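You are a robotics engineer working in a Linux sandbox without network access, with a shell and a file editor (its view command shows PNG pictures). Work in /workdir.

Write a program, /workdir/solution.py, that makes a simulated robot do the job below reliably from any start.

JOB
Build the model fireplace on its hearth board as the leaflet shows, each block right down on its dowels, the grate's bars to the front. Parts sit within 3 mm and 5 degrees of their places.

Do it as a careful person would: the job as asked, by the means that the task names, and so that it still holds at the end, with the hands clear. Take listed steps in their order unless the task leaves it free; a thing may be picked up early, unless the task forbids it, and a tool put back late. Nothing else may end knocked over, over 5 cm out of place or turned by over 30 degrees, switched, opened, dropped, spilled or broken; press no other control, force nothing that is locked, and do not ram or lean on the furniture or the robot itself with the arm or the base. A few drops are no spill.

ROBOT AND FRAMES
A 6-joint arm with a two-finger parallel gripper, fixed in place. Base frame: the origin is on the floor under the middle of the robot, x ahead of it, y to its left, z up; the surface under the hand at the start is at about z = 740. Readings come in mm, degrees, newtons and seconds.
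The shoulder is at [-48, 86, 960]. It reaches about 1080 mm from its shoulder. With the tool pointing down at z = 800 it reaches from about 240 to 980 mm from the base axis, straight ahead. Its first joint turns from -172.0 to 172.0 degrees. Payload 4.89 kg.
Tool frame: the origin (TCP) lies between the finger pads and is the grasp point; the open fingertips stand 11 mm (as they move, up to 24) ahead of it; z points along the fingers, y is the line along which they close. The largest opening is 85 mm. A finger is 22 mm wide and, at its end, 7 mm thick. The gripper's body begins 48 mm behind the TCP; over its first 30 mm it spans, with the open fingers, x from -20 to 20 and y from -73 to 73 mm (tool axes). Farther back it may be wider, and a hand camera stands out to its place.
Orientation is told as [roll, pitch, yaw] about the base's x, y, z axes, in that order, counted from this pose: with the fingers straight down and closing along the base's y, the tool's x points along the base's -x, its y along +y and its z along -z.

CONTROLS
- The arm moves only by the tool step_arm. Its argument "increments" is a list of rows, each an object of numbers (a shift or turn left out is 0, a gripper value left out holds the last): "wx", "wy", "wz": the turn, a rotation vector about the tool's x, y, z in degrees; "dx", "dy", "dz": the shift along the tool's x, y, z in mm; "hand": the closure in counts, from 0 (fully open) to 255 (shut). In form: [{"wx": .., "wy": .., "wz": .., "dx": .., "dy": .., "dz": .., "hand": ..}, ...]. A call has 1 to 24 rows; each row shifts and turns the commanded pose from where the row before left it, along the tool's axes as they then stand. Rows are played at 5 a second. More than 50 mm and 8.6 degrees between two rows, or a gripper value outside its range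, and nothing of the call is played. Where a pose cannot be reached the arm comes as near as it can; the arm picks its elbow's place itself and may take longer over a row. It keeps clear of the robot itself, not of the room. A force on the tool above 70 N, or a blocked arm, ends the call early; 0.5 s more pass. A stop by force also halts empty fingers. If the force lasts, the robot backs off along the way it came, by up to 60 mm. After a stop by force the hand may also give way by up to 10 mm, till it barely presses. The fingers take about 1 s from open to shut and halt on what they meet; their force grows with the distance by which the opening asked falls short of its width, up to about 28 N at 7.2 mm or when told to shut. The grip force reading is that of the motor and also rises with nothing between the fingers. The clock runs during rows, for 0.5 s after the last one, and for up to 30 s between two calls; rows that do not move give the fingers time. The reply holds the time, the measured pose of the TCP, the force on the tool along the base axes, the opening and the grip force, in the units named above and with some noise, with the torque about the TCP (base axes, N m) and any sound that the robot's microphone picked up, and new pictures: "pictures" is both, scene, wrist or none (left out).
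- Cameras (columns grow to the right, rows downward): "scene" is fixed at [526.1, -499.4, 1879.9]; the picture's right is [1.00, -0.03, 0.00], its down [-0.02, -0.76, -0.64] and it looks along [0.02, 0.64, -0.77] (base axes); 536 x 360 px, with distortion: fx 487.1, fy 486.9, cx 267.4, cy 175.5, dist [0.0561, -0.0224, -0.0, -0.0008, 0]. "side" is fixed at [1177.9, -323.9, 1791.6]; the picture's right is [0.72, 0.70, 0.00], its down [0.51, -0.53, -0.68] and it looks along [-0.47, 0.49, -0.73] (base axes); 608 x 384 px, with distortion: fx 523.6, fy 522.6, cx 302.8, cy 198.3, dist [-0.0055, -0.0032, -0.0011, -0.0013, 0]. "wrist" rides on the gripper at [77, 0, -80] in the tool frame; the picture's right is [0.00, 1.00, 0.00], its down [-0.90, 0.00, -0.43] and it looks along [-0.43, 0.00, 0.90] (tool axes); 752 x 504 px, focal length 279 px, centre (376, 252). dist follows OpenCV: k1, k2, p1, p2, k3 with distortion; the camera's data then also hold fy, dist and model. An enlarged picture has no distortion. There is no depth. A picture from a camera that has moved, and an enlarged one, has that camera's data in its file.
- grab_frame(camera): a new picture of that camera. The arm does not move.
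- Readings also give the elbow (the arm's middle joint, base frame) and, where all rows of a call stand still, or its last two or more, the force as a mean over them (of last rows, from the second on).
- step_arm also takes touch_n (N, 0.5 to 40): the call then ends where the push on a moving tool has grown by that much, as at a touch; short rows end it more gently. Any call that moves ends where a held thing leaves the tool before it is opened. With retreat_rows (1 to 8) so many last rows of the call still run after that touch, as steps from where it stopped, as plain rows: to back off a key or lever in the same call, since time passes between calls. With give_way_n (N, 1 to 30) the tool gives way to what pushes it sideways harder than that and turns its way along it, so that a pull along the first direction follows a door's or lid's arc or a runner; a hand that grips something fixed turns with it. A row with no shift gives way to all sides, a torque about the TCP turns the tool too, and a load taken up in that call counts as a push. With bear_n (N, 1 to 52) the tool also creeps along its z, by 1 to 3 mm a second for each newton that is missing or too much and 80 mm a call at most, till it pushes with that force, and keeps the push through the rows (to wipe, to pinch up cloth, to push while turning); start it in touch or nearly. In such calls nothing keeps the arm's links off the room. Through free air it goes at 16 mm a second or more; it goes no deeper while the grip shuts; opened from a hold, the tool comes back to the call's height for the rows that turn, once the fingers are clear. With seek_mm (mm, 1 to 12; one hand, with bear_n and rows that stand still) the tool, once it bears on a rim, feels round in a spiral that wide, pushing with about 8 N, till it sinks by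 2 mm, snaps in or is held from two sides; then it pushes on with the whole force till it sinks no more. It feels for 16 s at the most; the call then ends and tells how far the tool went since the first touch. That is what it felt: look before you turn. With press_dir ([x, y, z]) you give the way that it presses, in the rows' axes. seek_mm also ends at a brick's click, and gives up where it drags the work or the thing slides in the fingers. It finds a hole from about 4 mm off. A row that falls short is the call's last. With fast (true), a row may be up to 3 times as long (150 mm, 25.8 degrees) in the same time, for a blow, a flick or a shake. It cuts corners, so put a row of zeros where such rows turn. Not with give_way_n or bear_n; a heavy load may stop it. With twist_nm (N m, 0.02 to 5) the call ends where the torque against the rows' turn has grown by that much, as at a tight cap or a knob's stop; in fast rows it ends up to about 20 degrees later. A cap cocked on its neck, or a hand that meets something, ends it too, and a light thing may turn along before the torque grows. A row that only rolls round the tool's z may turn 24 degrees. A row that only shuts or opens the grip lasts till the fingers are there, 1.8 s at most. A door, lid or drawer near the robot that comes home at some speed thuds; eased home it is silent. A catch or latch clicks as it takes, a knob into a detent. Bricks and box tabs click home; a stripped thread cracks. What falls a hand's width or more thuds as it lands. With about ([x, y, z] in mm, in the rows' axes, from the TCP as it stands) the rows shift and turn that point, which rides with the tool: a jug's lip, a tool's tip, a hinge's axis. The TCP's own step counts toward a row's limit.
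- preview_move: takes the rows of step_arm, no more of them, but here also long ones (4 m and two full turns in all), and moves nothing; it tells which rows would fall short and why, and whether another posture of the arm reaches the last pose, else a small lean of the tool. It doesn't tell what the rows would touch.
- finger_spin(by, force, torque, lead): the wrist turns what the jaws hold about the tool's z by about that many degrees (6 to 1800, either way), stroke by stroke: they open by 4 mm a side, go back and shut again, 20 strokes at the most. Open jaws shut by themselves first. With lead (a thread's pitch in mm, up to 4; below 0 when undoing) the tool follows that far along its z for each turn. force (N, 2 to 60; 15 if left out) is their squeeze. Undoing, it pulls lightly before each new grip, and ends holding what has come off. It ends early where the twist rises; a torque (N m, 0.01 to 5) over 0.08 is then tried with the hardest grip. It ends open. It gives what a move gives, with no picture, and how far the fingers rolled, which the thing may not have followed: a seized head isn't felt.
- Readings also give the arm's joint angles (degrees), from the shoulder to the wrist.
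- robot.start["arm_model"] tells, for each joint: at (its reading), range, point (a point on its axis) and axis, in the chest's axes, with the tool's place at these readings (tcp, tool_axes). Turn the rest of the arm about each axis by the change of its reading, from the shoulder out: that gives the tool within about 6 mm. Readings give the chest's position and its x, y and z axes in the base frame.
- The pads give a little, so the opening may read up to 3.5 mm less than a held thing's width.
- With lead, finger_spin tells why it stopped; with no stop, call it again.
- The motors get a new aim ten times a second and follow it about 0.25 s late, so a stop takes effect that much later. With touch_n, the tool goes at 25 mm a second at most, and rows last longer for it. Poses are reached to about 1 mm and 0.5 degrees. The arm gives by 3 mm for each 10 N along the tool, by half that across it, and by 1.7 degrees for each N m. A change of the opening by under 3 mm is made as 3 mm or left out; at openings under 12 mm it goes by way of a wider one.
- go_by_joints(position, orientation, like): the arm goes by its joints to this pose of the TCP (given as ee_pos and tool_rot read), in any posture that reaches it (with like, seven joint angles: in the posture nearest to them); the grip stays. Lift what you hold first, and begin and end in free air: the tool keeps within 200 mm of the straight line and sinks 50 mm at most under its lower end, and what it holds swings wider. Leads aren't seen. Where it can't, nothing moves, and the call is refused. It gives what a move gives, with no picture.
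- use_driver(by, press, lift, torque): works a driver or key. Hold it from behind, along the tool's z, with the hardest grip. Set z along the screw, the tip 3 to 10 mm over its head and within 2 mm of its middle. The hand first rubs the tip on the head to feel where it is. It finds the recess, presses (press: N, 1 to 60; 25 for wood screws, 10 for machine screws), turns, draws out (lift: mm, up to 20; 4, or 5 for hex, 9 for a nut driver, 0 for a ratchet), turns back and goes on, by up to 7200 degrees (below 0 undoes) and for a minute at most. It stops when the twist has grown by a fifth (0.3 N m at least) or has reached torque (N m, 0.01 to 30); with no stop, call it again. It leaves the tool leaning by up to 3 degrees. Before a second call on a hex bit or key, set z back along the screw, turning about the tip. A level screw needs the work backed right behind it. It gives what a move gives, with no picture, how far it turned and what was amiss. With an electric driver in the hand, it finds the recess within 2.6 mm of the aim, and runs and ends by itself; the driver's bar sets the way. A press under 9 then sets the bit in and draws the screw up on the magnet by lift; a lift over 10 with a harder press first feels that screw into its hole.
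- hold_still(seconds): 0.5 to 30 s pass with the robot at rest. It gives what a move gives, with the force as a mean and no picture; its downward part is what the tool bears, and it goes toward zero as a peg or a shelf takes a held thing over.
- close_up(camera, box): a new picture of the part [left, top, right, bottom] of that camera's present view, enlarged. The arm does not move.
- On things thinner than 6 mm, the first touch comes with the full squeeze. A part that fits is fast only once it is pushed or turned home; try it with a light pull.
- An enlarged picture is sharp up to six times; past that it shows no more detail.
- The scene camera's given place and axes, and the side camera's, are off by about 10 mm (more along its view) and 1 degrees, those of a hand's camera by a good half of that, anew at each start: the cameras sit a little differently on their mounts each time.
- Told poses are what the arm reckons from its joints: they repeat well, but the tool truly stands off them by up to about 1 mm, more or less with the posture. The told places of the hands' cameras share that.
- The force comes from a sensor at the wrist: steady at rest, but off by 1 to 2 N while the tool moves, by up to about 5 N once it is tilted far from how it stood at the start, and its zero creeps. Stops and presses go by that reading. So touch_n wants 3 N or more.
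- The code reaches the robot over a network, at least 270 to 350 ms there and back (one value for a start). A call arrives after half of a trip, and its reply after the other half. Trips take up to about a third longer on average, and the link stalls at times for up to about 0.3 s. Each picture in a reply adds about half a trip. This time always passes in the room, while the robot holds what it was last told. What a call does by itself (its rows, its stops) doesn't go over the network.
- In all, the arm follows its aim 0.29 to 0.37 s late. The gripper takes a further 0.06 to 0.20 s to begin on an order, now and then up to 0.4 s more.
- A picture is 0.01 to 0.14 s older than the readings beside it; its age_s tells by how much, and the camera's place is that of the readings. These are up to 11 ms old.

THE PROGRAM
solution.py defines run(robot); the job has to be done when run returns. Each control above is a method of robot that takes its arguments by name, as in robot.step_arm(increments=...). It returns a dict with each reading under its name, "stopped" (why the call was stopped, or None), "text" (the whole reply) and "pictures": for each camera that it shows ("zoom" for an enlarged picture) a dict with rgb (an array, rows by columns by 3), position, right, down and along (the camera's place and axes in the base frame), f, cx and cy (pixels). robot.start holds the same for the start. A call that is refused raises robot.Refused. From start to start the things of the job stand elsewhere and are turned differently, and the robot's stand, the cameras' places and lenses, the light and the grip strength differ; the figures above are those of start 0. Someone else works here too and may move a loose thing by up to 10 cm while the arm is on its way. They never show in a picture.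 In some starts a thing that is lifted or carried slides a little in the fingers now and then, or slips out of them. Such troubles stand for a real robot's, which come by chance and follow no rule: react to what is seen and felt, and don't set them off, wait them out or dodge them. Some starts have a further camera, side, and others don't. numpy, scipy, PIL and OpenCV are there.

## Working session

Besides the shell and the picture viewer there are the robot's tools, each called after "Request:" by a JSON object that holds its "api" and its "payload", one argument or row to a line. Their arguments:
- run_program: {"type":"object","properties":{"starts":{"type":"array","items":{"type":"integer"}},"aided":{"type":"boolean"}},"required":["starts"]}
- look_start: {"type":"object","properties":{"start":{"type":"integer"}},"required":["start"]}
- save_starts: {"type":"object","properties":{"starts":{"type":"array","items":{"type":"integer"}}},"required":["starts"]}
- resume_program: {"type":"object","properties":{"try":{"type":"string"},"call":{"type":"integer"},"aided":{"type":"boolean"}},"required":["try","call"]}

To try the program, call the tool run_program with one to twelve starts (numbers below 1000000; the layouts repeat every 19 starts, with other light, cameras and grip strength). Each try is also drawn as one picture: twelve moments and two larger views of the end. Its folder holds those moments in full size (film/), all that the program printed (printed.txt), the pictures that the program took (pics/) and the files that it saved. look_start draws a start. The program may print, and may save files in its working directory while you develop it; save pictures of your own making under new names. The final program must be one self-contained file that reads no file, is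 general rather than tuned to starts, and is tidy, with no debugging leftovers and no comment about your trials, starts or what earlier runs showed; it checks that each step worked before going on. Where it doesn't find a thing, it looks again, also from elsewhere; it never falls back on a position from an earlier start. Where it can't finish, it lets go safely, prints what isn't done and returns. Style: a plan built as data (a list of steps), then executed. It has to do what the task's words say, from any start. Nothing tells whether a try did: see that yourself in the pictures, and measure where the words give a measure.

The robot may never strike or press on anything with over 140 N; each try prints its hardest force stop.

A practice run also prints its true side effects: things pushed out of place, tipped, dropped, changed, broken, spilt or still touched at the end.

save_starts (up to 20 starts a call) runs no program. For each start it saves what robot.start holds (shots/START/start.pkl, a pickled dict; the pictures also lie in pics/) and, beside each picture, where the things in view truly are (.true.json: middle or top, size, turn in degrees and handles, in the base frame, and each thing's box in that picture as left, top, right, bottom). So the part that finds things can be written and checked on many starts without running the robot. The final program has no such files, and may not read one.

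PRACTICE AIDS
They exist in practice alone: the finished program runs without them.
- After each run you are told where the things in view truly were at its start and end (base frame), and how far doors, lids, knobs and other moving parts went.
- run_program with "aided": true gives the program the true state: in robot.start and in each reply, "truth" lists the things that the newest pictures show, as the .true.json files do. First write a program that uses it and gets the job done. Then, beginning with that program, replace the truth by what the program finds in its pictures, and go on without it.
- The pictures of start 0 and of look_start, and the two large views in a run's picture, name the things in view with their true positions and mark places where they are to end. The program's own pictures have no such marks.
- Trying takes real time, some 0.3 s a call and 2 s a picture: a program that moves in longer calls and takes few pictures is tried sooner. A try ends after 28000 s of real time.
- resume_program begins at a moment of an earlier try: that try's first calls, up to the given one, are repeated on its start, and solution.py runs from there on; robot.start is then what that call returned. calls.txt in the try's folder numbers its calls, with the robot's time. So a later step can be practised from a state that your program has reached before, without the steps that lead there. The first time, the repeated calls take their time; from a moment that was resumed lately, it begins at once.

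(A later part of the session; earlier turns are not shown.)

```bash
cd /workdir && cat src/40_vision.py src/45_search.py
```

```text
# ---------------------------------------------------------------- pictures

def log_colour(rgb, blur=0.8):
    logs = np.log(cv2.GaussianBlur(rgb.astype(np.float32), (0, 0), blur) + 8)
    yellow = logs[..., 1] - logs[..., 2]
    return np.dstack([yellow, logs[..., 0] - logs[..., 1] - 0.42 * yellow, logs[..., 1]])


def shades(colour):
    """Colours in units that mix in a straight line across a blurred edge."""
    yellow, red, light = np.moveaxis(np.asarray(colour, np.float32), -1, 0)
    r, g, b = np.exp(light + red + 0.42 * yellow), np.exp(light), np.exp(light - yellow)
    return np.stack([(g - b) / 0.1, (r - g - 0.42 * (g - b)) / 0.08, g / 0.25], -1)


def disc(size):
    return cv2.getStructuringElement(cv2.MORPH_ELLIPSE, (size, size))


@dataclass
class Camera:
    """What is learnt about the wrist camera: its mount's error, its lens and the table's colour."""

    mount: np.ndarray = field(default_factory=lambda: np.eye(4))
    zoom: float = 0.9985
    wood: np.ndarray = None

    def learn_wood(self, pictures):
        colours = np.vstack([log_colour(p["rgb"])[::4, ::4].reshape(-1, 3) for p in pictures])
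        wood = (colours[:, 0] > 0.22) & (np.abs(colours[:, 1]) < 0.13) & (colours[:, 2] > 4.3)
        if wood.mean() < 0.02:
            raise Trouble("the table is not in sight")
        self.wood = np.median(colours[wood], axis=0)


class View:
    """A wrist picture, with the hand as it stood."""

    def __init__(self, camera, picture, hand=None):
        self.camera = camera
        self.hand = hand
        self.focal = picture["f"]
        self.centre = np.array([picture["cx"], picture["cy"]]) - 0.5
        self.shape = np.array(picture["rgb"].shape[1::-1])
        left, _, right = np.linalg.svd(np.stack([picture[k] for k in ("right", "down", "along")], 1))
        self.told = pose(*picture["position"])
        self.told[:3, :3] = left @ right
        self.colour = (log_colour(picture["rgb"]) - camera.wood).astype(np.float32)
        self.shades = shades(self.colour)

    @property
    def pose(self):
        return self.told @ self.camera.mount

    def pixels(self, points):
        seen = apply(inverse(self.pose), points)
        return seen[..., :2] / np.maximum(seen[..., 2:], 1.0) * self.focal * self.camera.zoom + self.centre

    def rays(self, pixels):
        flat = (pixels - self.centre) / (self.focal * self.camera.zoom)
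        return unit(np.c_[flat, np.ones(len(flat))]) @ self.pose[:3, :3].T

    def shows(self, pixels, border=0):
        return ((pixels >= border) & (pixels <= self.shape - 1 - border)).all(-1)

    def scale(self, point):
        """Pixels to a mm at a point."""
        return self.focal / max(apply(inverse(self.pose), point)[2], 1.0)

    @staticmethod
    def sample(image, pixels, outside=0):
        grid = pixels.reshape(len(pixels), -1, 2).astype(np.float32)
        found = cv2.remap(image, grid, None, cv2.INTER_LINEAR, borderValue=(outside,) * 4)
        return found.reshape(pixels.shape[:-1] + image.shape[2:])

    def bare_table(self):
        """The pixels that show the table top."""
        yellow, red, light = cv2.split(self.colour)
        wood = (np.abs(yellow) < 0.12) & (np.abs(red) < 0.06) & (light > -0.7)
        if wood.mean() > 0.1:
            yellow, red, light = (c - np.median(c[wood]) for c in (yellow, red, light))
        size = 2 * int(self.focal / 65) + 1
        groove = cv2.morphologyEx(light, cv2.MORPH_BLACKHAT, disc(size))
        glare = 0.45 * np.maximum(light, 0)
        other = (yellow < -0.12 - glare) | (yellow > 0.4) | (red > 0.13) | (light < -0.95) | (groove > 0.14)
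        return 1 - cv2.morphologyEx(other.astype(np.uint8), cv2.MORPH_CLOSE, disc(size))

    def silhouette(self, things):
        mask = np.zeros(self.shape[::-1], np.uint8)
        back = inverse(self.pose)
        for thing in things:
            for solid in thing.kind.solids:
                points = apply(back @ thing.pose, solid.points)
                near, far = points[points[:, 2] < 20], points[points[:, 2] >= 20]
                if len(far):
                    share = (20 - near[:, None, 2:]) / (far[:, 2:] - near[:, None, 2:])
                    cut = (near[:, None] + share * (far - near[:, None])).reshape(-1, 3)
                    pixels = self.pixels(apply(self.pose, np.vstack([far, cut])))
                    cv2.fillConvexPoly(mask, cv2.convexHull(pixels.round().astype(np.int32)), 1)
        return mask

    def unexplained(self, things):
        """The pixels that show neither the bare table, which comes first, nor any of the things."""
        table, *others = things
        size = 2 * int(self.focal / 130) + 1
        known = cv2.dilate(self.silhouette(others + ([self.hand] if self.hand else [])), disc(size))
        return cv2.erode(self.silhouette([table]), disc(3 * size)) & (1 - known) & (1 - self.bare_table)

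    def cast(self, pixels, things):
        """The solid that each pixel shows (None for the background), and how far off it is."""
        rays = self.rays(pixels)
        nearest = np.full(len(rays), np.inf)
        solids = np.full(len(rays), None)
        low, high = pixels.min(0), pixels.max(0)
        for thing in things + ([self.hand] if self.hand else []):
            outline = self.pixels(thing.points)
            if (outline.max(0) < low).any() or (outline.min(0) > high).any():
                continue
            back = inverse(thing.pose)
            origin, turned_rays = apply(back, self.pose[:3, 3]), rays @ back[:3, :3].T
            for solid in thing.kind.solids:
                depth = solid.hit(origin, turned_rays)
                solids[depth < nearest] = solid
                nearest = np.minimum(nearest, depth)
        return solids, nearest

    def edges(self, blur):
        """For each pixel how clear an edge it lies on, and that edge's direction at twice its angle."""
        smooth = cv2.GaussianBlur(self.colour * np.float32([2, 2, 1]), (0, 0), blur)
        across, down = (cv2.Sobel(smooth, -1, dx, 1 - dx, scale=blur / 8) for dx in (1, 0))
        both = np.dstack([(across ** 2 - down ** 2).sum(2), 2 * (across * down).sum(2)])
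        strength = np.sqrt(np.linalg.norm(both, axis=2, keepdims=True))
        return both / (strength + 1e-6) / (strength + 0.05)

    def lines(self):
        return self.edges(self.focal / 280)


def finishes(solids):
    return np.array([s.finish if s else "stone" for s in solids])


def shades_of(solids):
    return shades([FINISH[name] for name in finishes(solids)])


@dataclass
class Outline:
    """Points on a part's visible edges, and where the picture shows those edges."""

    view: View
    points: np.ndarray
    normals: np.ndarray
    contrast: np.ndarray
    marks: np.ndarray = None
    found: np.ndarray = None

    @classmethod
    def of(cls, view, thing, others):
        points, normals, owners = [], [], []
        spacing = np.clip(max(thing.kind.size) * view.scale(thing.middle) / 6, 3, 7)
        for solid in thing.kind.solids:
            pixels = view.pixels(apply(thing.pose, solid.points))
            ring = cv2.convexHull(pixels.astype(np.float32), returnPoints=False)[:, 0]
            sides = pixels[np.roll(ring, -1)] - pixels[ring]
            due = np.cumsum(np.minimum(np.linalg.norm(sides, axis=1) / spacing, 24)).round().astype(int)
            for a, b, along, count in zip(ring, np.roll(ring, -1), sides, np.diff(due, prepend=0)):
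                share = (np.arange(count)[:, None] + 0.5) / max(count, 1)
                points += list(solid.points[a] + share * (solid.points[b] - solid.points[a]))
                normals += [unit(np.array([along[1], -along[0]]))] * count
                owners += [solid] * count
        points, normals = np.reshape(points, (-1, 3)), np.reshape(normals, (-1, 2))
        pixels = view.pixels(apply(thing.pose, points))
        keep = view.shows(pixels, 3)
        if not keep.any():
            return cls(view, points[keep], normals[keep], points[keep])
        beside = np.vstack([pixels - 0.8 * normals, pixels + 1.5 * normals])
        inner, outer = np.split(view.cast(beside, [thing] + others)[0], 2)
        contrast = shades_of(outer) - shades_of(inner)
        keep &= (inner == np.array(owners)) & (finishes(outer) != "hand")
        keep &= np.linalg.norm(contrast, axis=1) > 1.2
        return cls(view, points[keep], normals[keep], contrast[keep])

    def search(self, at, reach):
        """Look along each normal for the change of colour that is due there."""
        pixels = self.view.pixels(apply(at, self.points))
        steps = np.arange(-np.ceil(reach) - 1, np.ceil(reach) + 1.5)
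        tangents = self.normals[:, ::-1] * [1, -1]
        grid = (pixels[:, None, None] + steps[:, None, None] * self.normals[:, None, None]
                + np.array([-1.0, 0.0, 1.0])[:, None] * tangents[:, None, None])
        colour = View.sample(self.view.shades, grid, np.nan).mean(2)
        profile = np.einsum("nsc,nc->ns", colour, unit(self.contrast))
        rise = np.nan_to_num(profile[:, 2:] - profile[:, :-2])
        rise /= np.linalg.norm(self.contrast, axis=1, keepdims=True)
        best = np.argmax(rise * np.exp(-0.7 * (steps[1:-1] / reach) ** 2), axis=1)
        best = np.clip(best, 1, rise.shape[1] - 2)
        before, peak, after = (rise[np.arange(len(best)), best + k] for k in (-1, 0, 1))
        bend = np.minimum(before - 2 * peak + after, -1e-6)
        offset = steps[best + 1] + np.clip(0.5 * (before - after) / bend, -1, 1)
        self.marks = pixels + offset[:, None] * self.normals
        self.found = (peak > 0.12) & (peak >= before) & (peak >= after)

    def misfit(self, at):
        """How far the found edges lie from the part's edges, in pixels."""
        error = ((self.view.pixels(apply(at, self.points)) - self.marks) * self.normals).sum(1)
        return error[self.found]


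def outlines(views, thing, others, reach):
    """The thing's outline in each view that shows it, sought within reach (mm)."""
    seen = [Outline.of(view, thing, others) for view in views]
    seen = [o for o in seen if len(o.points) >= 6]
    for outline in seen:
        outline.search(thing.pose, max(reach * outline.view.scale(thing.middle), 2.5))
    return seen


def support(seen, thing, tolerance):
    """The share of the due edges that the pictures show within tolerance (mm)."""
    near = sum((np.abs(o.misfit(thing.pose)) < max(1.2, tolerance * o.view.scale(thing.middle))).sum()
               for o in seen)
    return near / max(sum(len(o.points) for o in seen), 12)


def solve(errors, spread, softness):
    """Robust Gauss-Newton for a few numbers, each held near zero by its spread."""
    values = np.zeros(len(spread))
    for _ in range(5):
        now = errors(values)
        slope = np.stack([(errors(values + step) - now) / 1e-3 for step in 1e-3 * np.eye(len(spread))], 1)
        weight = 1 / (softness ** 2 + now ** 2)
        hold = 1 / np.square(spread)
        values -= np.linalg.solve((slope.T * weight) @ slope + np.diag(hold),
                                  (slope.T * weight) @ now + hold * values)
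    return values


ON_TABLE = (10, 10, 0, 0, 0, 15)


def fit(views, thing, others, reaches=(6, 3, 1.5, 0.8), freedom=ON_TABLE, axes=np.eye(3)):
    """The thing moved onto its edges in the views, and how well they bear it out.

    freedom tells how far it may shift along and turn about the given axes.
    """
    free = np.flatnonzero(freedom)
    pivot = pose(*thing.middle)
    pivot[:3, :3] = axes
    held = inverse(pivot) @ thing.pose
    total = np.zeros(6)

    def placed(change):
        values = total.copy()
        values[free] += change
        return pivot @ pose(*values) @ held

    for reach in reaches:
        seen = outlines(views, thing, others, reach)
        if sum(o.found.sum() for o in seen) < 8:
            return thing, 0.0
        softness = max(0.5, reach * np.mean([o.view.scale(thing.middle) for o in seen]) / 4)
        total[free] += solve(lambda change: np.concatenate([o.misfit(placed(change)) for o in seen]),
                             np.array(freedom, float)[free], softness)
        thing = Thing(thing.kind, placed(0.0))
    reach = max(reaches[-1], 1.5)
    return thing, support(outlines(views, thing, others, reach), thing, 0.6 * reach)


def calibrate(camera, views, hearth, others, rise):
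    """Fit the camera's mount and the hearth's pose, its height within rise, to several views."""
    seen = []
    for reach in (16, 10, 6, 3, 1.5, 1, 0.8):
        seen = outlines(views, hearth, others, reach)
        if len(seen) < 3:
            return hearth, 0.0
        mount, zoom, at = camera.mount, camera.zoom, hearth.pose

        def errors(change):
            camera.mount, camera.zoom = mount @ pose(*change[:6]), zoom + change[6] / 100
            hearth.pose = at @ pose(*change[7:10], rz=change[10])
            return np.concatenate([o.misfit(hearth.pose) for o in seen])

        errors(solve(errors, [5, 5, 8, 0.6, 0.6, 0.6, 0.02, 10, 10, rise, 3],
                     max(0.5, reach / 2)))
    return hearth, support(seen, hearth, 0.5)


PALM = np.cos(np.radians(63))


class Imprint:
    """The edges that a part shows as it is gripped; by them it is followed in the fingers."""

    def __init__(self, view, part):
        edges = view.edges(1.5)
        strength = np.linalg.norm(edges, axis=2)
        fingers = Thing(Kind("fingers", (0, 0, 0), view.hand.kind.solids[:6]), view.hand.pose)
        inside = cv2.dilate(view.silhouette([part]), disc(9)) > cv2.dilate(view.silhouette([fingers]), disc(5))
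        peaks = inside & (strength >= cv2.dilate(strength, disc(5))) & (strength > 0.25)
        pixels = np.argwhere(peaks)[np.argsort(-strength[peaks])[:600], ::-1].astype(float)
        pixels = pixels[view.rays(pixels) @ view.hand.pose[:3, 2] > PALM]
        if len(pixels) < 30:
            raise Trouble(f"the {part.kind.name} can't be seen in the fingers")
        inward = unit(view.pixels(part.middle) - pixels)
        depth = np.full(len(pixels), np.inf)
        for step in range(0, 12, 2):
            depth = np.where(np.isinf(depth), view.cast(pixels + step * inward, [part])[1], depth)
        pixels, depth = pixels[np.isfinite(depth)], depth[np.isfinite(depth)]
        self.points = apply(inverse(view.hand.pose), view.pose[:3, 3] + view.rays(pixels) * depth[:, None])
        self.edges = View.sample(edges, pixels)
        self.rig = inverse(view.pose) @ view.hand.pose
        middle = self.points.mean(0)
        sight = middle - inverse(self.rig)[:3, 3]
        self.frame = pose(*middle, ry=np.degrees(np.arctan2(sight[0], sight[2])))

    def slides(self, values):
        """Shifts across and along the line of sight and turns between the pads, as poses of the tool."""
        turns = {angle: pose(ry=angle) for angle in np.unique(values[:, 2])}
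        poses = np.array([turns[angle] for angle in values[:, 2]])
        poses[:, [0, 2], 3] = values[:, :2]
        return self.frame @ poses @ inverse(self.frame)

    def likeness(self, view, edges, values, stride=1):
        """How well a view shows the imprint after each slide; the grip's own picture would give 1."""
        poses = view.pose @ self.rig @ self.slides(values)
        points = self.points[::stride] @ poses[:, :3, :3].transpose(0, 2, 1) + poses[:, None, :3, 3]
        found = View.sample(edges, view.pixels(points))
        return (found * self.edges[::stride]).sum((1, 2)) / np.square(self.edges[::stride]).sum()

    def slide(self, view):
        """How the part has moved along the pads, in the tool's frame, and how sure that is."""
        sharp = view.edges(1.5)
        grid = np.array(list(itertools.product(np.arange(-8, 12, 0.5), np.arange(-9, 16, 1.5), range(-14, 15))))
        rough = self.likeness(view, cv2.GaussianBlur(sharp, (0, 0), 2.5), grid, 1 + len(self.points) // 200)
        best = np.vstack([np.zeros(3), grid[np.argsort(-rough)[:12]]])
        around = np.array(list(itertools.product((0, -1, 1), (0, -3, 3), (0, -2, 2))))
        for step in (0.2, 0.2, 0.2, 0.1, 0.1, 0.1, 0.05, 0.05, 0.025, 0.025):
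            tried = best[:, None] + step * around
            scores = self.likeness(view, sharp, tried.reshape(-1, 3)).reshape(len(best), -1)
            best = tried[np.arange(len(best)), scores.argmax(1)]
        still = self.likeness(view, sharp, np.zeros((1, 3)))[0]
        slide = self.slides(best)[scores.max(1).argmax()] if scores.max() > 1.08 * still else np.eye(4)
        return slide, scores.max()
# ---------------------------------------------------------------- finding things

SURE, CLEAR = 0.5, 0.6


class Grid:
    """A level grid round a frame's origin, onto which pictures are laid at any height."""

    def __init__(self, frame, length, depth, cell):
        self.cell = cell
        self.shape = int(length / cell), int(depth / cell)
        self.frame = frame @ pose(-length / 2, -depth / 2)

    def lay(self, view, image, height=0.0, outside=0):
        seen = inverse(view.pose) @ raised(self.frame, height)
        focal = view.focal * view.camera.zoom
        lens = np.array([[focal, 0, view.centre[0]], [0, focal, view.centre[1]], [0, 0, 1]])
        warp = lens @ (seen[:3, [0, 1, 3]] * [self.cell, self.cell, 1])
        return cv2.warpPerspective(image.astype(np.float32), warp, self.shape, borderValue=outside,
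                                   flags=cv2.INTER_NEAREST | cv2.WARP_INVERSE_MAP)

    def place(self, column, row, turn):
        return self.frame @ pose(column * self.cell, row * self.cell, rz=turn)

    def outline(self, mask):
        """The pose, length and width of the least rectangle round a mask."""
        (column, row), (length, width), turn = cv2.minAreaRect(cv2.findNonZero(mask.astype(np.uint8)))
        if length < width:
            length, width, turn = width, length, turn + 90
        return self.place(column, row, turn), (length + 1) * self.cell, (width + 1) * self.cell

    def rectangles(self, area, length, width, count, rim=np.inf, edges=None):
        """The poses at which a rectangle, or its rim alone, best fits a map of areas and one of edges."""
        reach = int((np.hypot(length, width) / 2 + 12) / self.cell)
        x, y = np.mgrid[-reach:reach + 1, -reach:reach + 1][::-1] * self.cell
        turns = np.arange(0, 180, np.clip(300 / max(length, width), 2, 15))
        size = [fft.next_fast_len(n + reach) for n in area.shape]
        maps = [fft.fft2(m, size) for m in ([area] if edges is None else [area, edges])]
        best, turn = np.zeros((2, *area.shape), np.float32)
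        for angle in turns:
            c, s = np.cos(np.radians(angle)), np.sin(np.radians(angle))
            along, across = np.abs(c * x + s * y) - length / 2, np.abs(c * y - s * x) - width / 2
            out = np.maximum(along, across)
            inner, outer, line = (out < -1) & (out > -rim), (out > 2) & (out < 9), np.exp(-(out / self.cell) ** 2)
            kernels = [inner / inner.sum() - 0.6 * outer / outer.sum(),
                       2 * line / line.sum() * np.sign(along - across) * complex(c, -s) ** 2]
            score = fft.ifft2(sum(m * fft.fft2(k.astype(np.complex64), size) for m, k in zip(maps, kernels)))
            score = score.real[reach:, reach:][:area.shape[0], :area.shape[1]]
            turn[score > best] = angle
            best = np.maximum(best, score)
        for _ in range(count):
            _, score, _, (column, row) = cv2.minMaxLoc(best)
            if score > 0.25:
                yield self.place(column, row, turn[row, column])
            cv2.circle(best, (column, row), int((min(length, width) / 4 + 4) / self.cell), 0, -1)


def blobs(mask, least):
    """The connected pieces of a mask with at least so many cells, the largest first."""
    count, labels, stats, _ = cv2.connectedComponentsWithStats(mask.astype(np.uint8))
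    areas = stats[:, cv2.CC_STAT_AREA]
    return [labels == k for k in sorted(range(1, count), key=lambda k: -areas[k]) if areas[k] >= least]


def find_table(views, height):
    """The table and the walls round it, from the wood that the views show."""
    grid = Grid(pose(400, 0, height), 2400, 2400, 4.0)
    votes = sum(grid.lay(view, view.bare_table) for view in views)
    pieces = blobs(cv2.morphologyEx(np.uint8(votes > 0), cv2.MORPH_OPEN, disc(21)), 1500)
    if not pieces:
        raise Trouble("the table is not in sight")
    at, length, depth = grid.outline(np.any(pieces, axis=0))
    if at[:3, 1] @ at[:3, 3] < 0:
        at = at @ pose(rz=180)
    return [Thing(kind, at) for kind in furniture(length, depth)]


def best_views(views, point, count):
    """The views that show a point largest and most nearly from above."""
    showing = [v for v in views if v.shows(v.pixels(point), 15)]
    return sorted(showing, key=lambda v: -v.scale(point) * unit(v.pose[:3, 3] - point)[2] ** 4)[:count]


def find_hearth(views, table, kind):
    """The hearth board by its red rim, and its front by the slab that lies on it."""
    grid = Grid(table.pose, *table.kind.size[:2], 4.0)
    fits = []
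    for view in views:
        rim = (view.colour[..., 1] > 0.06) & (view.colour[..., 0] > -0.05)
        for at in grid.rectangles(grid.lay(view, rim, HEARTH.size[2]), *HEARTH.size[:2], 1, rim=20):
            fits += [fit([view], Thing(kind, at @ pose(rz=turn)), [table], (10, 6, 3, 1.5),
                         (10, 10, 8, 1, 1, 5)) for turn in (0, 180)]
    hearth, sure = max(fits, key=lambda f: f[1], default=(None, 0))
    if sure < SURE:
        raise Trouble("the hearth board is not in sight")
    return Thing(kind, pose(*hearth.pose[:2, 3], table.pose[2, 3], rz=heading(hearth.pose[:, 0])))


class Survey:
    """What stands on the table, from the space that the views leave when the bare top is cut away."""

    def __init__(self, views, known):
        self.views, self.known = views, list(known)
        self.table = known[0]
        self.grid = Grid(self.table.pose, *self.table.kind.size[:2], 2.0)
        self.heights = np.zeros(self.grid.shape[::-1])
        standing = np.ones(self.heights.shape, bool)
        bare = [cv2.erode(view.bare_table, disc(3)) for view in views]
        for height in itertools.chain(range(4, 88, 4), range(88, 200, 12)):
            for view, mask in zip(views, bare):
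                standing &= self.grid.lay(view, mask, height) == 0
            self.heights[standing] = height

    def unexplained(self, height):
        """For each cell, how many views show something unknown at a height."""
        return sum(self.grid.lay(v, v.unexplained(self.known), height) for v in self.views)

    def layer(self, height, beside):
        """At a height: the share of the views that show something unknown, and their edges there."""
        area, edges, count = 0, 0, 0.5
        for view in self.views:
            free = 1 - view.silhouette(beside + [view.hand])
            laid = self.grid.lay(view, np.dstack([view.lines, view.unexplained(self.known), free]), height)
            turn = np.exp(2j * np.radians(heading(view.pose[:3, 0] @ self.grid.frame[:3, :3])))
            edges = edges + (laid[..., 0] - 1j * laid[..., 1]) * laid[..., 3] * np.complex64(turn)
            area, count = area + laid[..., 2], count + laid[..., 3]
        return area / count, edges / count

    def match(self, kind, guesses, least=SURE, count=3, reaches=(6, 3, 1.5, 1)):
        """The guess that the pictures bear out best, fitted to them; None if they bear out none."""
        fits = [fit(best_views(self.views, at[:3, 3], count), Thing(kind, at), self.known, reaches)
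                for at in guesses]
        taken = Boxes.joined([t.boxes for t in self.known[2:]])
        for thing, sure in sorted(fits, key=lambda f: -f[1]):
            if sure > least and thing.boxes.gap(taken) > -4:
                note_sure(thing, sure)
                self.known.append(thing)
                return thing
        return None

    def guesses(self, kind, rest):
        """Where a part that lies in a given way may be, by the face that is then on top."""
        length, width, height = np.ptp(apply(rest, corners(kind.body)), axis=0)
        alike = 360 // len(kind.turns) if abs(rest[2, 2]) > 0.99 else 360
        area, edges = self.layer(height, self.known[2:])
        return [at @ pose(rz=turn) @ rest for at in self.grid.rectangles(area, length, width, 3, edges=edges)
                for turn in range(0, alike, 180 if abs(length - width) > 8 else 90)]

    def find(self, kind):
        """A part that stands upright."""
        return self.match(kind, self.guesses(kind, kind.rests[0]), CLEAR)

    def find_fallen(self, kind):
        """A part that lies in any way."""
        return self.match(kind, [at for rest in kind.rests for at in self.guesses(kind, rest)], count=5)

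    def find_fixtures(self):
        """The roll of tape, and the leaflet by the front of its foot, as the table behind it can't be seen."""
        length, depth, _ = LEAFLET.size
        feet = [at @ pose(rz=turn) @ pose(y=depth / 4) for turn in (0, 180)
                for at in self.grid.rectangles(np.float32(self.heights > 0), length, depth / 2, 3)]
        self.match(LEAFLET, feet, SURE, 8, (14, 8, 4))
        self.match(TAPE, self.guesses(TAPE, np.eye(4)), SURE, 3, (14, 8, 4, 2))

    def leftovers(self, views=2):
        """The spots where at least so many views show something unknown."""
        unknown = np.uint8((self.heights > 0) & (self.unexplained(6) >= views))
        return blobs(cv2.morphologyEx(cv2.morphologyEx(unknown, cv2.MORPH_CLOSE, disc(3)), cv2.MORPH_OPEN, disc(5)), 30)

    def clutter(self):
        """Boxes round whatever else stands on the table."""
        solids = []
        for blob in self.leftovers():
            for low, high in [(0, 30), (30, 60), (60, 90), (90, 200)]:
                if (blob & (self.heights > low)).sum() > 20:
                    at, length, width = self.grid.outline(blob & (self.heights > low))
                    solids.append(Solid("stone", corners(block(length + 10, width + 10, high)), at))
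        return [Thing(Kind("clutter", (0, 0, 0), solids), np.eye(4))] if solids else []
```

```bash
cd /workdir && cat src/50_room.py src/60_scout.py
```

```text
# ---------------------------------------------------------------- ways through the room

OVER_LOOSE_PARTS = 125.0
CARRY_STEP = 25.0
WAYPOINTS = [(0.1, 0), (0.35, 0), (0.35, 0.5), (0.35, 1), (0.6, 0.6), (0.6, 1), (0.8, 1)]


class Room:
    """What is known to stand where, and the ways of the hand through it."""

    def __init__(self, kinematics):
        self.kinematics = kinematics
        self.table = self.walls = self.hearth = None
        self.fixtures, self.loose = [], []

    def changed(self, without, added=()):
        """The room as it would be with one loose part gone and others come."""
        room = copy.copy(self)
        room.loose = [t for t in self.loose if t is not without] + list(added)
        return room

    def things(self, *without):
        known = [self.table, self.walls, self.hearth] + self.fixtures + self.loose
        return [t for t in known if t is not None and t not in without]

    def obstacles(self, *without, berth=0.0):
        return Boxes.joined([t.boxes.grown(t.kind.margin + berth * t.kind.berth)
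                             for t in self.things(*without)])

    def inside(self, points):
        """How far points lie within the table's edges."""
        local = apply(inverse(self.table.pose), points)
        return (self.table.kind.body[1, :2] - np.abs(local[..., :2])).min(-1)

    def clearance(self, path, shape, obstacles):
        """The least room round the arm and a shape in the tool's frame, over some poses."""
        links = [self.kinematics.links(t) for t in path]
        if None in links:
            return -np.inf
        return Boxes.joined(links + [shape.at(path)]).gap(obstacles)

    def hover(self, at, shape):
        """How far the tool has to rise from a pose to be free to travel; None if it can't."""
        links = self.kinematics.links(at)
        for berth in (1, 0.5) if links else ():
            obstacles = self.obstacles(berth=berth)
            height = max(Boxes.joined([links, shape.at(at)]).lifts(obstacles).max() + 2, 0) + 15 * (1 - berth)
            if height < 200 and self.clearance([raised(at, height)], shape, obstacles) > 0:
                return height
        return None

    def detours(self, a, b, floor):
        """Ways from a to b as lists of poses that keep over a height: low and straight ones first."""
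        front = -self.table.pose[:3, 1]

        def lifted(t, height, back):
            inward = -unit(t[:3, 3] * [1, 1, 0])
            t = moved(t, front * back + [0, 0, max(height - t[2, 3], 0)])
            shifts = (moved(t, inward * pull) for pull in range(0, 200, 20))
            return next((s for s in shifts if self.kinematics.posture(s)), t)

        if min(a[2, 3], b[2, 3]) > floor or apart(a, b)[0] < 130:
            yield [b]
        level = max(a[2, 3], b[2, 3], floor)
        options = itertools.product((0, 30, 60, 100, 150, 210, 280), (0, 50, 110, 180))
        for up, back in sorted(options, key=lambda o: o[0] + 1.2 * o[1]):
            yield [lifted(a, level + up, 0), lifted(a, level + up, back),
                   lifted(b, level + up, back), lifted(b, level + up, 0), b]
            if back:
                yield [lifted(a, level + up, back), lifted(b, level + up, back), b]

    def route(self, a, b, shape):
        """A free path from a to b, high enough to pass a part that has been moved unseen."""
        for berth in (1, 0.5):
            obstacles = self.obstacles(berth=berth)
            least = min(0, *(self.clearance([t], shape, obstacles) for t in (a, b))) - 0.5
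            for stops in self.detours(a, b, self.table.pose[2, 3] + OVER_LOOSE_PARTS):
                path = []
                for first, last in zip([a] + stops, stops):
                    leg = self.kinematics.sweep(first, last, step=35) if first is not last else []
                    if leg is None or self.clearance([first] + leg, shape, obstacles) < max(least, -15 * berth):
                        break
                    path += leg
                else:
                    return path
        raise Trouble("there is no free way for the hand")

    @staticmethod
    def skims(ends, shape, obstacles):
        """Ways by one waypoint, each as low as the shape can pass, as rows for tool_poses."""
        share = np.linspace(0, 1, 16)[:, None]
        length = np.linalg.norm(ends[1, :2] - ends[0, :2])
        ahead = unit(ends[1, :2] - ends[0, :2] + 1e-6)
        for (along, turned_by), aside in itertools.product(WAYPOINTS, range(-200, 201, 40)):
            via = np.r_[ends[0, :2] + along * length * ahead + aside * ahead[::-1] * [-1, 1],
                        (ends[0] + turned_by * (ends[1] - ends[0]))[2:]]
            stops = np.vstack([ends[0] + share * (via - ends[0]), via + share[1:] * (ends[1] - via)])
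            lifts = shape.at(tool_poses(stops)).lifts(obstacles).reshape(len(stops), -1).max(1)
            needed = np.pad(stops[:, 2] + lifts + 2, 1, mode="edge")
            needed = np.max([needed[:-2], needed[1:-1], needed[2:]], axis=0)
            stops[:, 2] = np.maximum(needed, ends[:, 2].min() - 40)
            if stops[:, 2].max() < ends[:, 2].max() + 200:
                yield np.vstack([ends[0], stops, ends[1]])
                stops[len(share):, 2] = np.maximum(stops[len(share):, 2], ends[1, 2])
                yield np.vstack([ends[0], stops, ends[1]])

    def risk(self, stops, load):
        """What harm a part would do by falling, summed along a way."""
        middles = (stops[1:] + stops[:-1]) / 2
        boxes = load.at(tool_poses(middles))
        centres = boxes.poses[:, :3, 3].reshape(len(middles), -1, 3).mean(1)
        harm = 1 + (centres[:, 2] - self.table.pose[2, 3]) / 40 + np.clip(70 - self.inside(centres), 0, 70) / 3
        for things, weight in [(self.loose + self.fixtures, 6), ([self.hearth], 4)]:
            if things:
                below = boxes.grown(12).lifts(Boxes.joined([t.boxes for t in things])) > -np.inf
                harm += weight * below.reshape(len(middles), -1).any(1)
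        return harm @ self.kinematics.rows(stops, CARRY_STEP)

    def carry(self, a, b, hand, load):
        """A path for a held part that keeps low, and over the bare table where it can."""
        shape, ends = Boxes.joined([hand, load, CAMERA_HOUSING]), self.kinematics.span(a, b)
        ways = [(self.risk(stops, load) / berth ** 0.5, stops, berth) for berth in (1, 0.5)
                for stops in self.skims(ends, shape, self.obstacles(berth=berth))]
        for _, stops, berth in sorted(ways, key=lambda way: way[0]):
            path = self.kinematics.through(stops, CARRY_STEP)
            if path and self.clearance(path[1:], shape, self.obstacles(berth=0.4 * berth)) > 0:
                return path
        return self.route(a, b, shape)


# ---------------------------------------------------------------- grasps

GRIP_PLAY, RELEASE_PLAY = 10, 7
PAD = np.array([(x, 0, -z) for x in np.linspace(-10, 10, 9) for z in np.linspace(1, 25, 11)])
TILTS = (0, 10, -10, 20, -20, 32, -32, 45, -45, 55, -55)
MAKESHIFT = 12.0


@dataclass
class Grasp:
    """The tool's pose in a part's frame. If the hand leans as it grips, the part tips into line with it."""

    tool: np.ndarray
    width: float
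    cost: float
    lean: float = 0.0

    def hand(self, play=0):
        return hand_shape(round(self.width), min(round(self.width) + play, round(OPEN))).boxes

    def taking(self, part):
        return part.pose @ self.tool @ pose(z=11) @ pose(rx=self.lean) @ pose(z=-11)


@dataclass
class Move:
    """How a part is taken, where it is put down, and how high the hand hovers at each end."""

    part: Thing
    grasp: Grasp
    target: np.ndarray
    lift: float
    drop: float
    cost: float


def pinches(part, axis, turn):
    """The ways to take a part across one of its axes."""
    kind, at = part.kind, part.pose @ pose(rz=turn)
    width, across = kind.size[axis], at[:3, axis]
    if width > OPEN - 8 or abs(across[2]) > 0.6:
        return
    frame = pose(*part.middle, rz=heading(across) - 90) @ pose(rx=np.degrees(np.arcsin(across[2])))
    half = apply(inverse(frame) @ at, corners(kind.body)).max(0)
    reach = max(int((half[0] - 9) // 8), 0)
    lows = {max(2.2, 2 * half[2] - bite) - half[2] for bite in (26, 18, 12, 8)}
    leans = (0, 6, -6, 11, -11) if half[2] > 3 * half[1] else (0,)
    to_part, to_body = inverse(part.pose) @ frame, inverse(at) @ frame
    for side, tilt in itertools.product((0, 180), TILTS):
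        slant = tool_pose((0, 0, 11 * abs(np.sin(np.radians(tilt)))), side, tilt)
        for along, low in itertools.product(8.0 * np.arange(-reach, reach + 1), lows):
            tip = moved(slant, [along, 0, low])
            pad = apply(to_body @ tip, PAD)
            touching = ((pad > kind.body[0]) & (pad < kind.body[1])).all(1)
            if touching.mean() > 0.18:
                lever = abs(apply(tip, PAD[touching])[:, 0].mean())
                end_in_sight = half[0] - along * (-1 if side else 1) < 95
                cost = touching.mean() ** -0.5 + lever / 25 + abs(tilt) / 20 + (tilt / 40) ** 2
                for lean in leans:
                    yield Grasp(to_part @ tip @ pose(z=-tip_length(width)), width,
                                cost + abs(lean) / 5 + 0.5 * (not end_in_sight), lean)


def by_dowels(part):
    """The ways to take the lintel by its two dowels, where the hand can't get across it."""
    for side, tilt in itertools.product((90, -90), TILTS):
        height = part.kind.size[2] + 0.4 + 11 * abs(np.sin(np.radians(tilt)))
        corner = 11 * np.sign(tilt) * np.cos(np.radians(tilt))
        tip = pose(rz=side) @ tool_pose((corner, 0, height), 0, tilt)
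        yield Grasp(tip @ pose(z=-tip_length(33)), 33, MAKESHIFT + abs(tilt) / 20)


def grasps(part):
    """The ways to take a part as it stands, the firmest first."""
    turns = (0, 30, 60) if len(part.kind.turns) > 2 and part.upright else (0,)
    found = [g for turn in turns for axis in range(3) for g in pinches(part, axis, turn)]
    if part.kind is LINTEL and part.upright:
        found += by_dowels(part)
    return sorted(found, key=lambda g: g.cost)


def hanging(kind, held):
    """Boxes round a part in the fingers, with room for it to slide down in them."""
    return kind.boxes.at([held, pose(z=min(kind.size[2] / 4, 12)) @ held])


def approach(room, part, at, grasp, play):
    """The cost and the height of a straight way down to a part; None if there is none."""
    hand = grasp.hand(play)
    if at[2, 2] > -0.5 or room.clearance([at], hand, room.table.boxes) < 2:
        return None
    obstacles = room.obstacles(room.table)
    if room.clearance([at], hand, obstacles) < 1.2:
        return None
    laden = Boxes.joined([hand, hanging(part.kind, inverse(grasp.tool))])
    heights = [room.hover(at, laden), room.changed(None, [part]).hover(at, hand)]
    if None in heights:
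        return None
    gap = room.clearance([raised(at, h) for h in np.arange(9, max(heights), 15)], hand, obstacles)
    return (5 / min(gap, 14), max(heights)) if gap >= 1.2 else None


def plan_move(room, part, targets, limit=np.inf):
    """The best way to take a part and put it at one of the targets, given with their costs."""
    best, rest = None, room.changed(part)
    for grasp in grasps(part):
        if grasp.cost + 0.7 >= (best.cost if best else limit):
            break
        at = grasp.taking(part)
        fingers = hand_shape(round(grasp.width) + 2, round(grasp.width) + GRIP_PLAY).boxes
        usable = [(extra, t) for extra, t in targets if (t @ grasp.tool)[2, 2] < -0.5]
        if not usable or not room.kinematics.posture(at) or fingers.at(grasp.tool).gap(part.kind.boxes) <= 0:
            continue
        pick = approach(rest, part, at, grasp, GRIP_PLAY)
        for extra, target in usable if pick else []:
            twist = np.ptp(room.kinematics.span(at, target @ grasp.tool)[:, 3]) / 400
            cost, least = grasp.cost + pick[0] + extra + twist, best.cost if best else limit
            put = cost + 0.35 < least and approach(rest, Thing(part.kind, target), target @ grasp.tool,
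                                                   grasp, RELEASE_PLAY)
            if put and cost + put[0] < least:
                best = Move(part, grasp, target, pick[1], put[1], cost + put[0])
    return best


def laid(kind, turn):
    """A part turned onto the face that is nearest to down, with its middle over the origin."""
    up = turn[2, :3]
    face = np.sign(up) * (np.abs(up) == np.abs(up).max())
    at = np.eye(4)
    at[:3, :3] = Rotation.align_vectors([[0, 0, 1]], [turn[:3, :3] @ face])[0].as_matrix() @ turn[:3, :3]
    body = apply(at, corners(kind.body))
    return moved(at, -np.r_[body.mean(0)[:2], min(body[:, 2].min(), apply(at, kind.points)[:, 2].min() + 0.3)])


def turns_to_go(kind, at):
    """How many quarter turns in the fingers it takes to stand a part up."""
    if abs(at[2, 2]) > 0.7:
        return 0 if at[2, 2] > 0 else 2
    return 1 if kind.size[int(abs(at[2, 0]) > 0.7)] <= OPEN - 8 else 2


def spots(room, part, rests, count=6):
    """Roomy places on the table, well within reach and near the part, for it to lie in given ways."""
    grid = apply(room.table.pose, [(x, y, 0) for x in range(-560, 561, 40) for y in range(-200, 201, 40)])
    reach = np.linalg.norm(grid - room.kinematics.origin, axis=1)
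    grid = grid[(reach > 430) & (reach < 850) & (room.inside(grid) > 70)]
    obstacles, found = room.obstacles(part, room.table), []
    for rest in rests:
        for turn in range(0, 360, 45):
            targets = [moved(pose(rz=turn) @ rest, point) for point in grid]
            gaps = np.array([part.kind.boxes.at(t).gap(obstacles, 90) for t in targets])
            costs = np.linalg.norm(grid - part.middle, axis=1) / 250 + 30 / np.maximum(gaps, 1) + abs(wrapped(turn)) / 250
            found += [(costs[k], targets[k]) for k in np.argsort(costs)[:count] if gaps[k] > 20]
    return sorted(found, key=lambda f: f[0])


def plan_next(room, part, places):
    """The move that brings a part to one of its places or, as it lies, a quarter turn nearer upright."""
    if part.upright:
        return plan_move(room, part, places, MAKESHIFT)
    rest = laid(part.kind, part.pose)
    tipped = [laid(part.kind, rest @ pose(0, 0, 0, *turn)) for turn in np.vstack([np.eye(3), -np.eye(3)]) * 90]
    better = [r for r in [rest] + tipped if turns_to_go(part.kind, r) < max(turns_to_go(part.kind, rest), 1)]
    return plan_move(room, part, spots(room, part, better))


def plan_shift(room, part, places):
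    """The move that lays a part somewhere else, as it is, so that its next move can be made."""
    for cost, target in spots(room, part, [laid(part.kind, part.pose)], 3):
        move = plan_move(room, part, [(cost, target)])
        there = Thing(part.kind, target)
        if move and plan_next(room.changed(part, [there]), there, places):
            return move
    return None


# ---------------------------------------------------------------- looking round

TABLE_TOP = 740.0
OVERHEAD = 345.0
BIG_FIRST = [PANEL, BREAST, PIER, WIDE, SLIM, LINTEL, COPING, RACK, GRATE, POT]


class Scout:
    """Moves the hand through free air, takes pictures, and keeps the room up to date."""

    def __init__(self, robot):
        self.robot, self.arm, self.camera = robot, Arm(robot), Camera()
        self.room = Room(self.arm.kinematics)
        self.frame = np.array(robot.start["pictures"]["wrist"]["rgb"].shape[1::-1])
        self.lens = self.rig = None
        self.done, self.calibrated, self.fresh = [], False, False

    def hand(self):
        return hand_shape(round(self.arm.width), round(self.arm.width))

    def travel(self, target, load=None):
        shape = Boxes.joined([self.hand().boxes] + ([load] if load else []))
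        self.arm.follow(self.room.route(self.arm.aim, target, shape))

    def picture(self, middle=(0.5, 0.5), share=1.0):
        size = self.frame * np.clip(share, 0.2, 1)
        corner = np.clip(self.frame * middle - size / 2, 0, self.frame - size)
        part = [int(v) for v in np.r_[corner, corner + size]]
        return self.robot.close_up(camera="wrist", box=part)["pictures"]["zoom"]

    def look(self, points=None):
        """A view of the given points, or else of all that lies before the fingers."""
        middle, share = (0.5, 0.0), 2 / 3
        if points is not None:
            self.lens.told = self.arm.at @ self.rig
            pixels = np.clip(self.lens.pixels(points) / self.frame, 0, 1)
            middle, share = (pixels.min(0) + pixels.max(0)) / 2, np.ptp(pixels, axis=0).max() + 0.1
        return View(self.camera, self.picture(middle, share), Thing(self.hand(), self.arm.at))

    def visit(self, poses):
        """Go to the first of the poses that is free; False if none is."""
        for at in poses:
            if self.room.clearance([at], self.hand().boxes, self.room.obstacles(berth=1)) > 0:
                self.travel(at)
                return True
        return False

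    def facing(self, point, yaw, pitch=0, roll=0, distance=220):
        """Poses from which the camera faces a point, nearest first; yaw counts from the table's back."""
        slant = tool_pose((0, 0, 0), heading(self.room.table.pose[:, 1]) + yaw, pitch, roll)
        return [moved(slant, point - apply(slant, CAMERA + np.array([-0.2, 0, 0.98]) * (distance + more)))
                for more in (0, 30, 60, 100, 150)]

    def overview(self):
        """Pictures from high up, in a fan before the robot."""
        pictures = []
        self.arm.go(raised(self.arm.aim, TABLE_TOP + OVERHEAD + 15 - self.arm.aim[2, 3]))
        bearings = (0, 30, 60) if heading(self.arm.aim[:, 3]) < 30 else (60, 30, 0)
        for bearing in bearings:
            place = apply(pose(rz=bearing), [560, 0, TABLE_TOP + OVERHEAD + 15])
            self.arm.go(tool_pose(place, bearing))
            pictures.append((self.picture(), self.arm.at))
        self.camera.learn_wood([p for p, _ in pictures])
        views = [View(self.camera, p, Thing(self.hand(), at)) for p, at in pictures]
        self.lens, self.rig = copy.copy(views[-1]), inverse(self.arm.at) @ views[-1].told
        return views

    def scan(self):
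        """Views from high up, all along the table."""
        table, views = self.room.table, []
        self.arm.set_width(0)
        stations = [(-0.38, -0.1, 1), (-0.27, 0.2, 1), (-0.15, -0.1, 1), (0, 0, 1), (0, 0, -1),
                    (0.14, -0.1, -1), (0.27, 0.2, -1), (0.38, 0, -1)]
        for along, back, side in stations:
            at = table.pose @ tool_pose([along * table.kind.size[0], back * table.kind.size[1], OVERHEAD],
                                        90 + 90 * side)
            inward = -unit(at[:3, 3] * [1, 1, 0])
            poses = [moved(at, inward * pull) for pull in range(0, 300, 15)]
            if self.visit(t for t in poses if self.arm.kinematics.posture(moved(t, -12 * inward))):
                views.append(self.look())
        return views

    def inspect(self, point):
        """Close views of a point from two sides."""
        views = []
        for yaws in [(60, 90, 30, 0), (-60, -90, -30, 0)]:
            poses = (t for pitch in (0, 15, 30, 45) for yaw in yaws for t in self.facing(point, yaw, pitch))
            if self.visit(poses):
                views.append(self.look(point + corners(box(-80, 80, -80, 80, 0, 60))))
        return views

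    def settle_in(self):
        """Find the table and the hearth, and calibrate the camera on the hearth."""
        room = self.room
        self.camera.mount, room.hearth, room.fixtures = np.eye(4), None, []
        wide = self.overview()
        room.table, room.walls = find_table(wide, TABLE_TOP)
        views = self.scan()
        room.hearth, _ = calibrate(self.camera, wide + views, find_hearth(wide + views, room.table, HEARTH),
                                   [room.table], 1e-3)
        room.table, room.walls = find_table(views, TABLE_TOP)
        self.survey(wide + views, [])
        close = []
        for yaw, pitch, roll in [(0, 0, -20), (-80, 0, 0), (0, 22, 0), (0, -10, 0), (80, 0, 0), (0, 0, 20)]:
            if self.visit(self.facing(raised(room.hearth.pose, SLAB_TOP)[:3, 3], yaw, pitch, roll)):
                close.append(self.look())
        room.hearth, sure = calibrate(self.camera, wide + views + close, room.hearth, [room.table], 3)
        note("calibrated", None, None, sure, [10 * support(outlines([v], room.hearth, [room.table], 1.5), room.hearth, 0.9) for v in wide + views + close])
        if sure < SURE or len(close) < 3:
            raise Trouble("the camera could not be calibrated")
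        room.table, room.walls = find_table(views, room.hearth.pose[2, 3])
        self.calibrated = True
        return wide + views

    def survey(self, views, kinds, doubtful=(), closely=False):
        """Find the things that stand about. Returns the survey, and the kinds that it did not find."""
        room = self.room
        survey = Survey(views, [room.table, room.walls, room.hearth])
        survey.find_fixtures()
        fixtures = survey.known[3:]
        missing = [kind for kind in sorted(kinds, key=BIG_FIRST.index) if not survey.find(kind)]
        if closely:
            missing = [kind for kind in sorted(missing + doubtful, key=BIG_FIRST.index) if not survey.find_fallen(kind)]
        room.loose = survey.known[3 + len(fixtures):]
        room.fixtures = fixtures + survey.clutter()
        note("survey", views, None, len(missing), [10 * t.sure for t in survey.known[3:]])
        return survey, missing

    def take_stock(self, kinds):
        """Find everything on the table anew. After a setback the first kind may lie in any way."""
        room = self.room
        doubtful = kinds[:1] if self.calibrated else []
        if self.calibrated:
            views = self.scan()
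            guess = find_hearth(views, room.table, hearth_with(self.done))
            room.hearth, _ = fit(best_views(views, guess.middle, 4), guess, [room.table])
        else:
            views = self.settle_in()
        survey, missing = self.survey(views, kinds[len(doubtful):])
        if missing or doubtful:
            for blob in survey.leftovers(1)[:4]:
                views = views + self.inspect(survey.grid.outline(blob)[0][:3, 3])
            self.survey(views, kinds[len(doubtful):], doubtful, closely=True)
        self.fresh = True

    def look_out(self, at):
        """From high over a pose, make sure that nothing has been moved since the last survey."""
        poses = (raised(at, self.room.table.pose[2, 3] + height - at[2, 3]) for height in range(260, 120, -20))
        fresh, self.fresh = self.fresh, False
        if self.visit(poses):
            view = View(self.camera, self.picture(), Thing(self.hand(), self.arm.at))
            strange = cv2.morphologyEx(view.unexplained(self.room.things()), cv2.MORPH_OPEN, disc(9))
            note("lookout", view, self.room.hearth, strange.sum(), [b.sum() for b in blobs(strange, 20)])
            if blobs(strange, 100) and not fresh:
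                raise Trouble("something has been moved")
```

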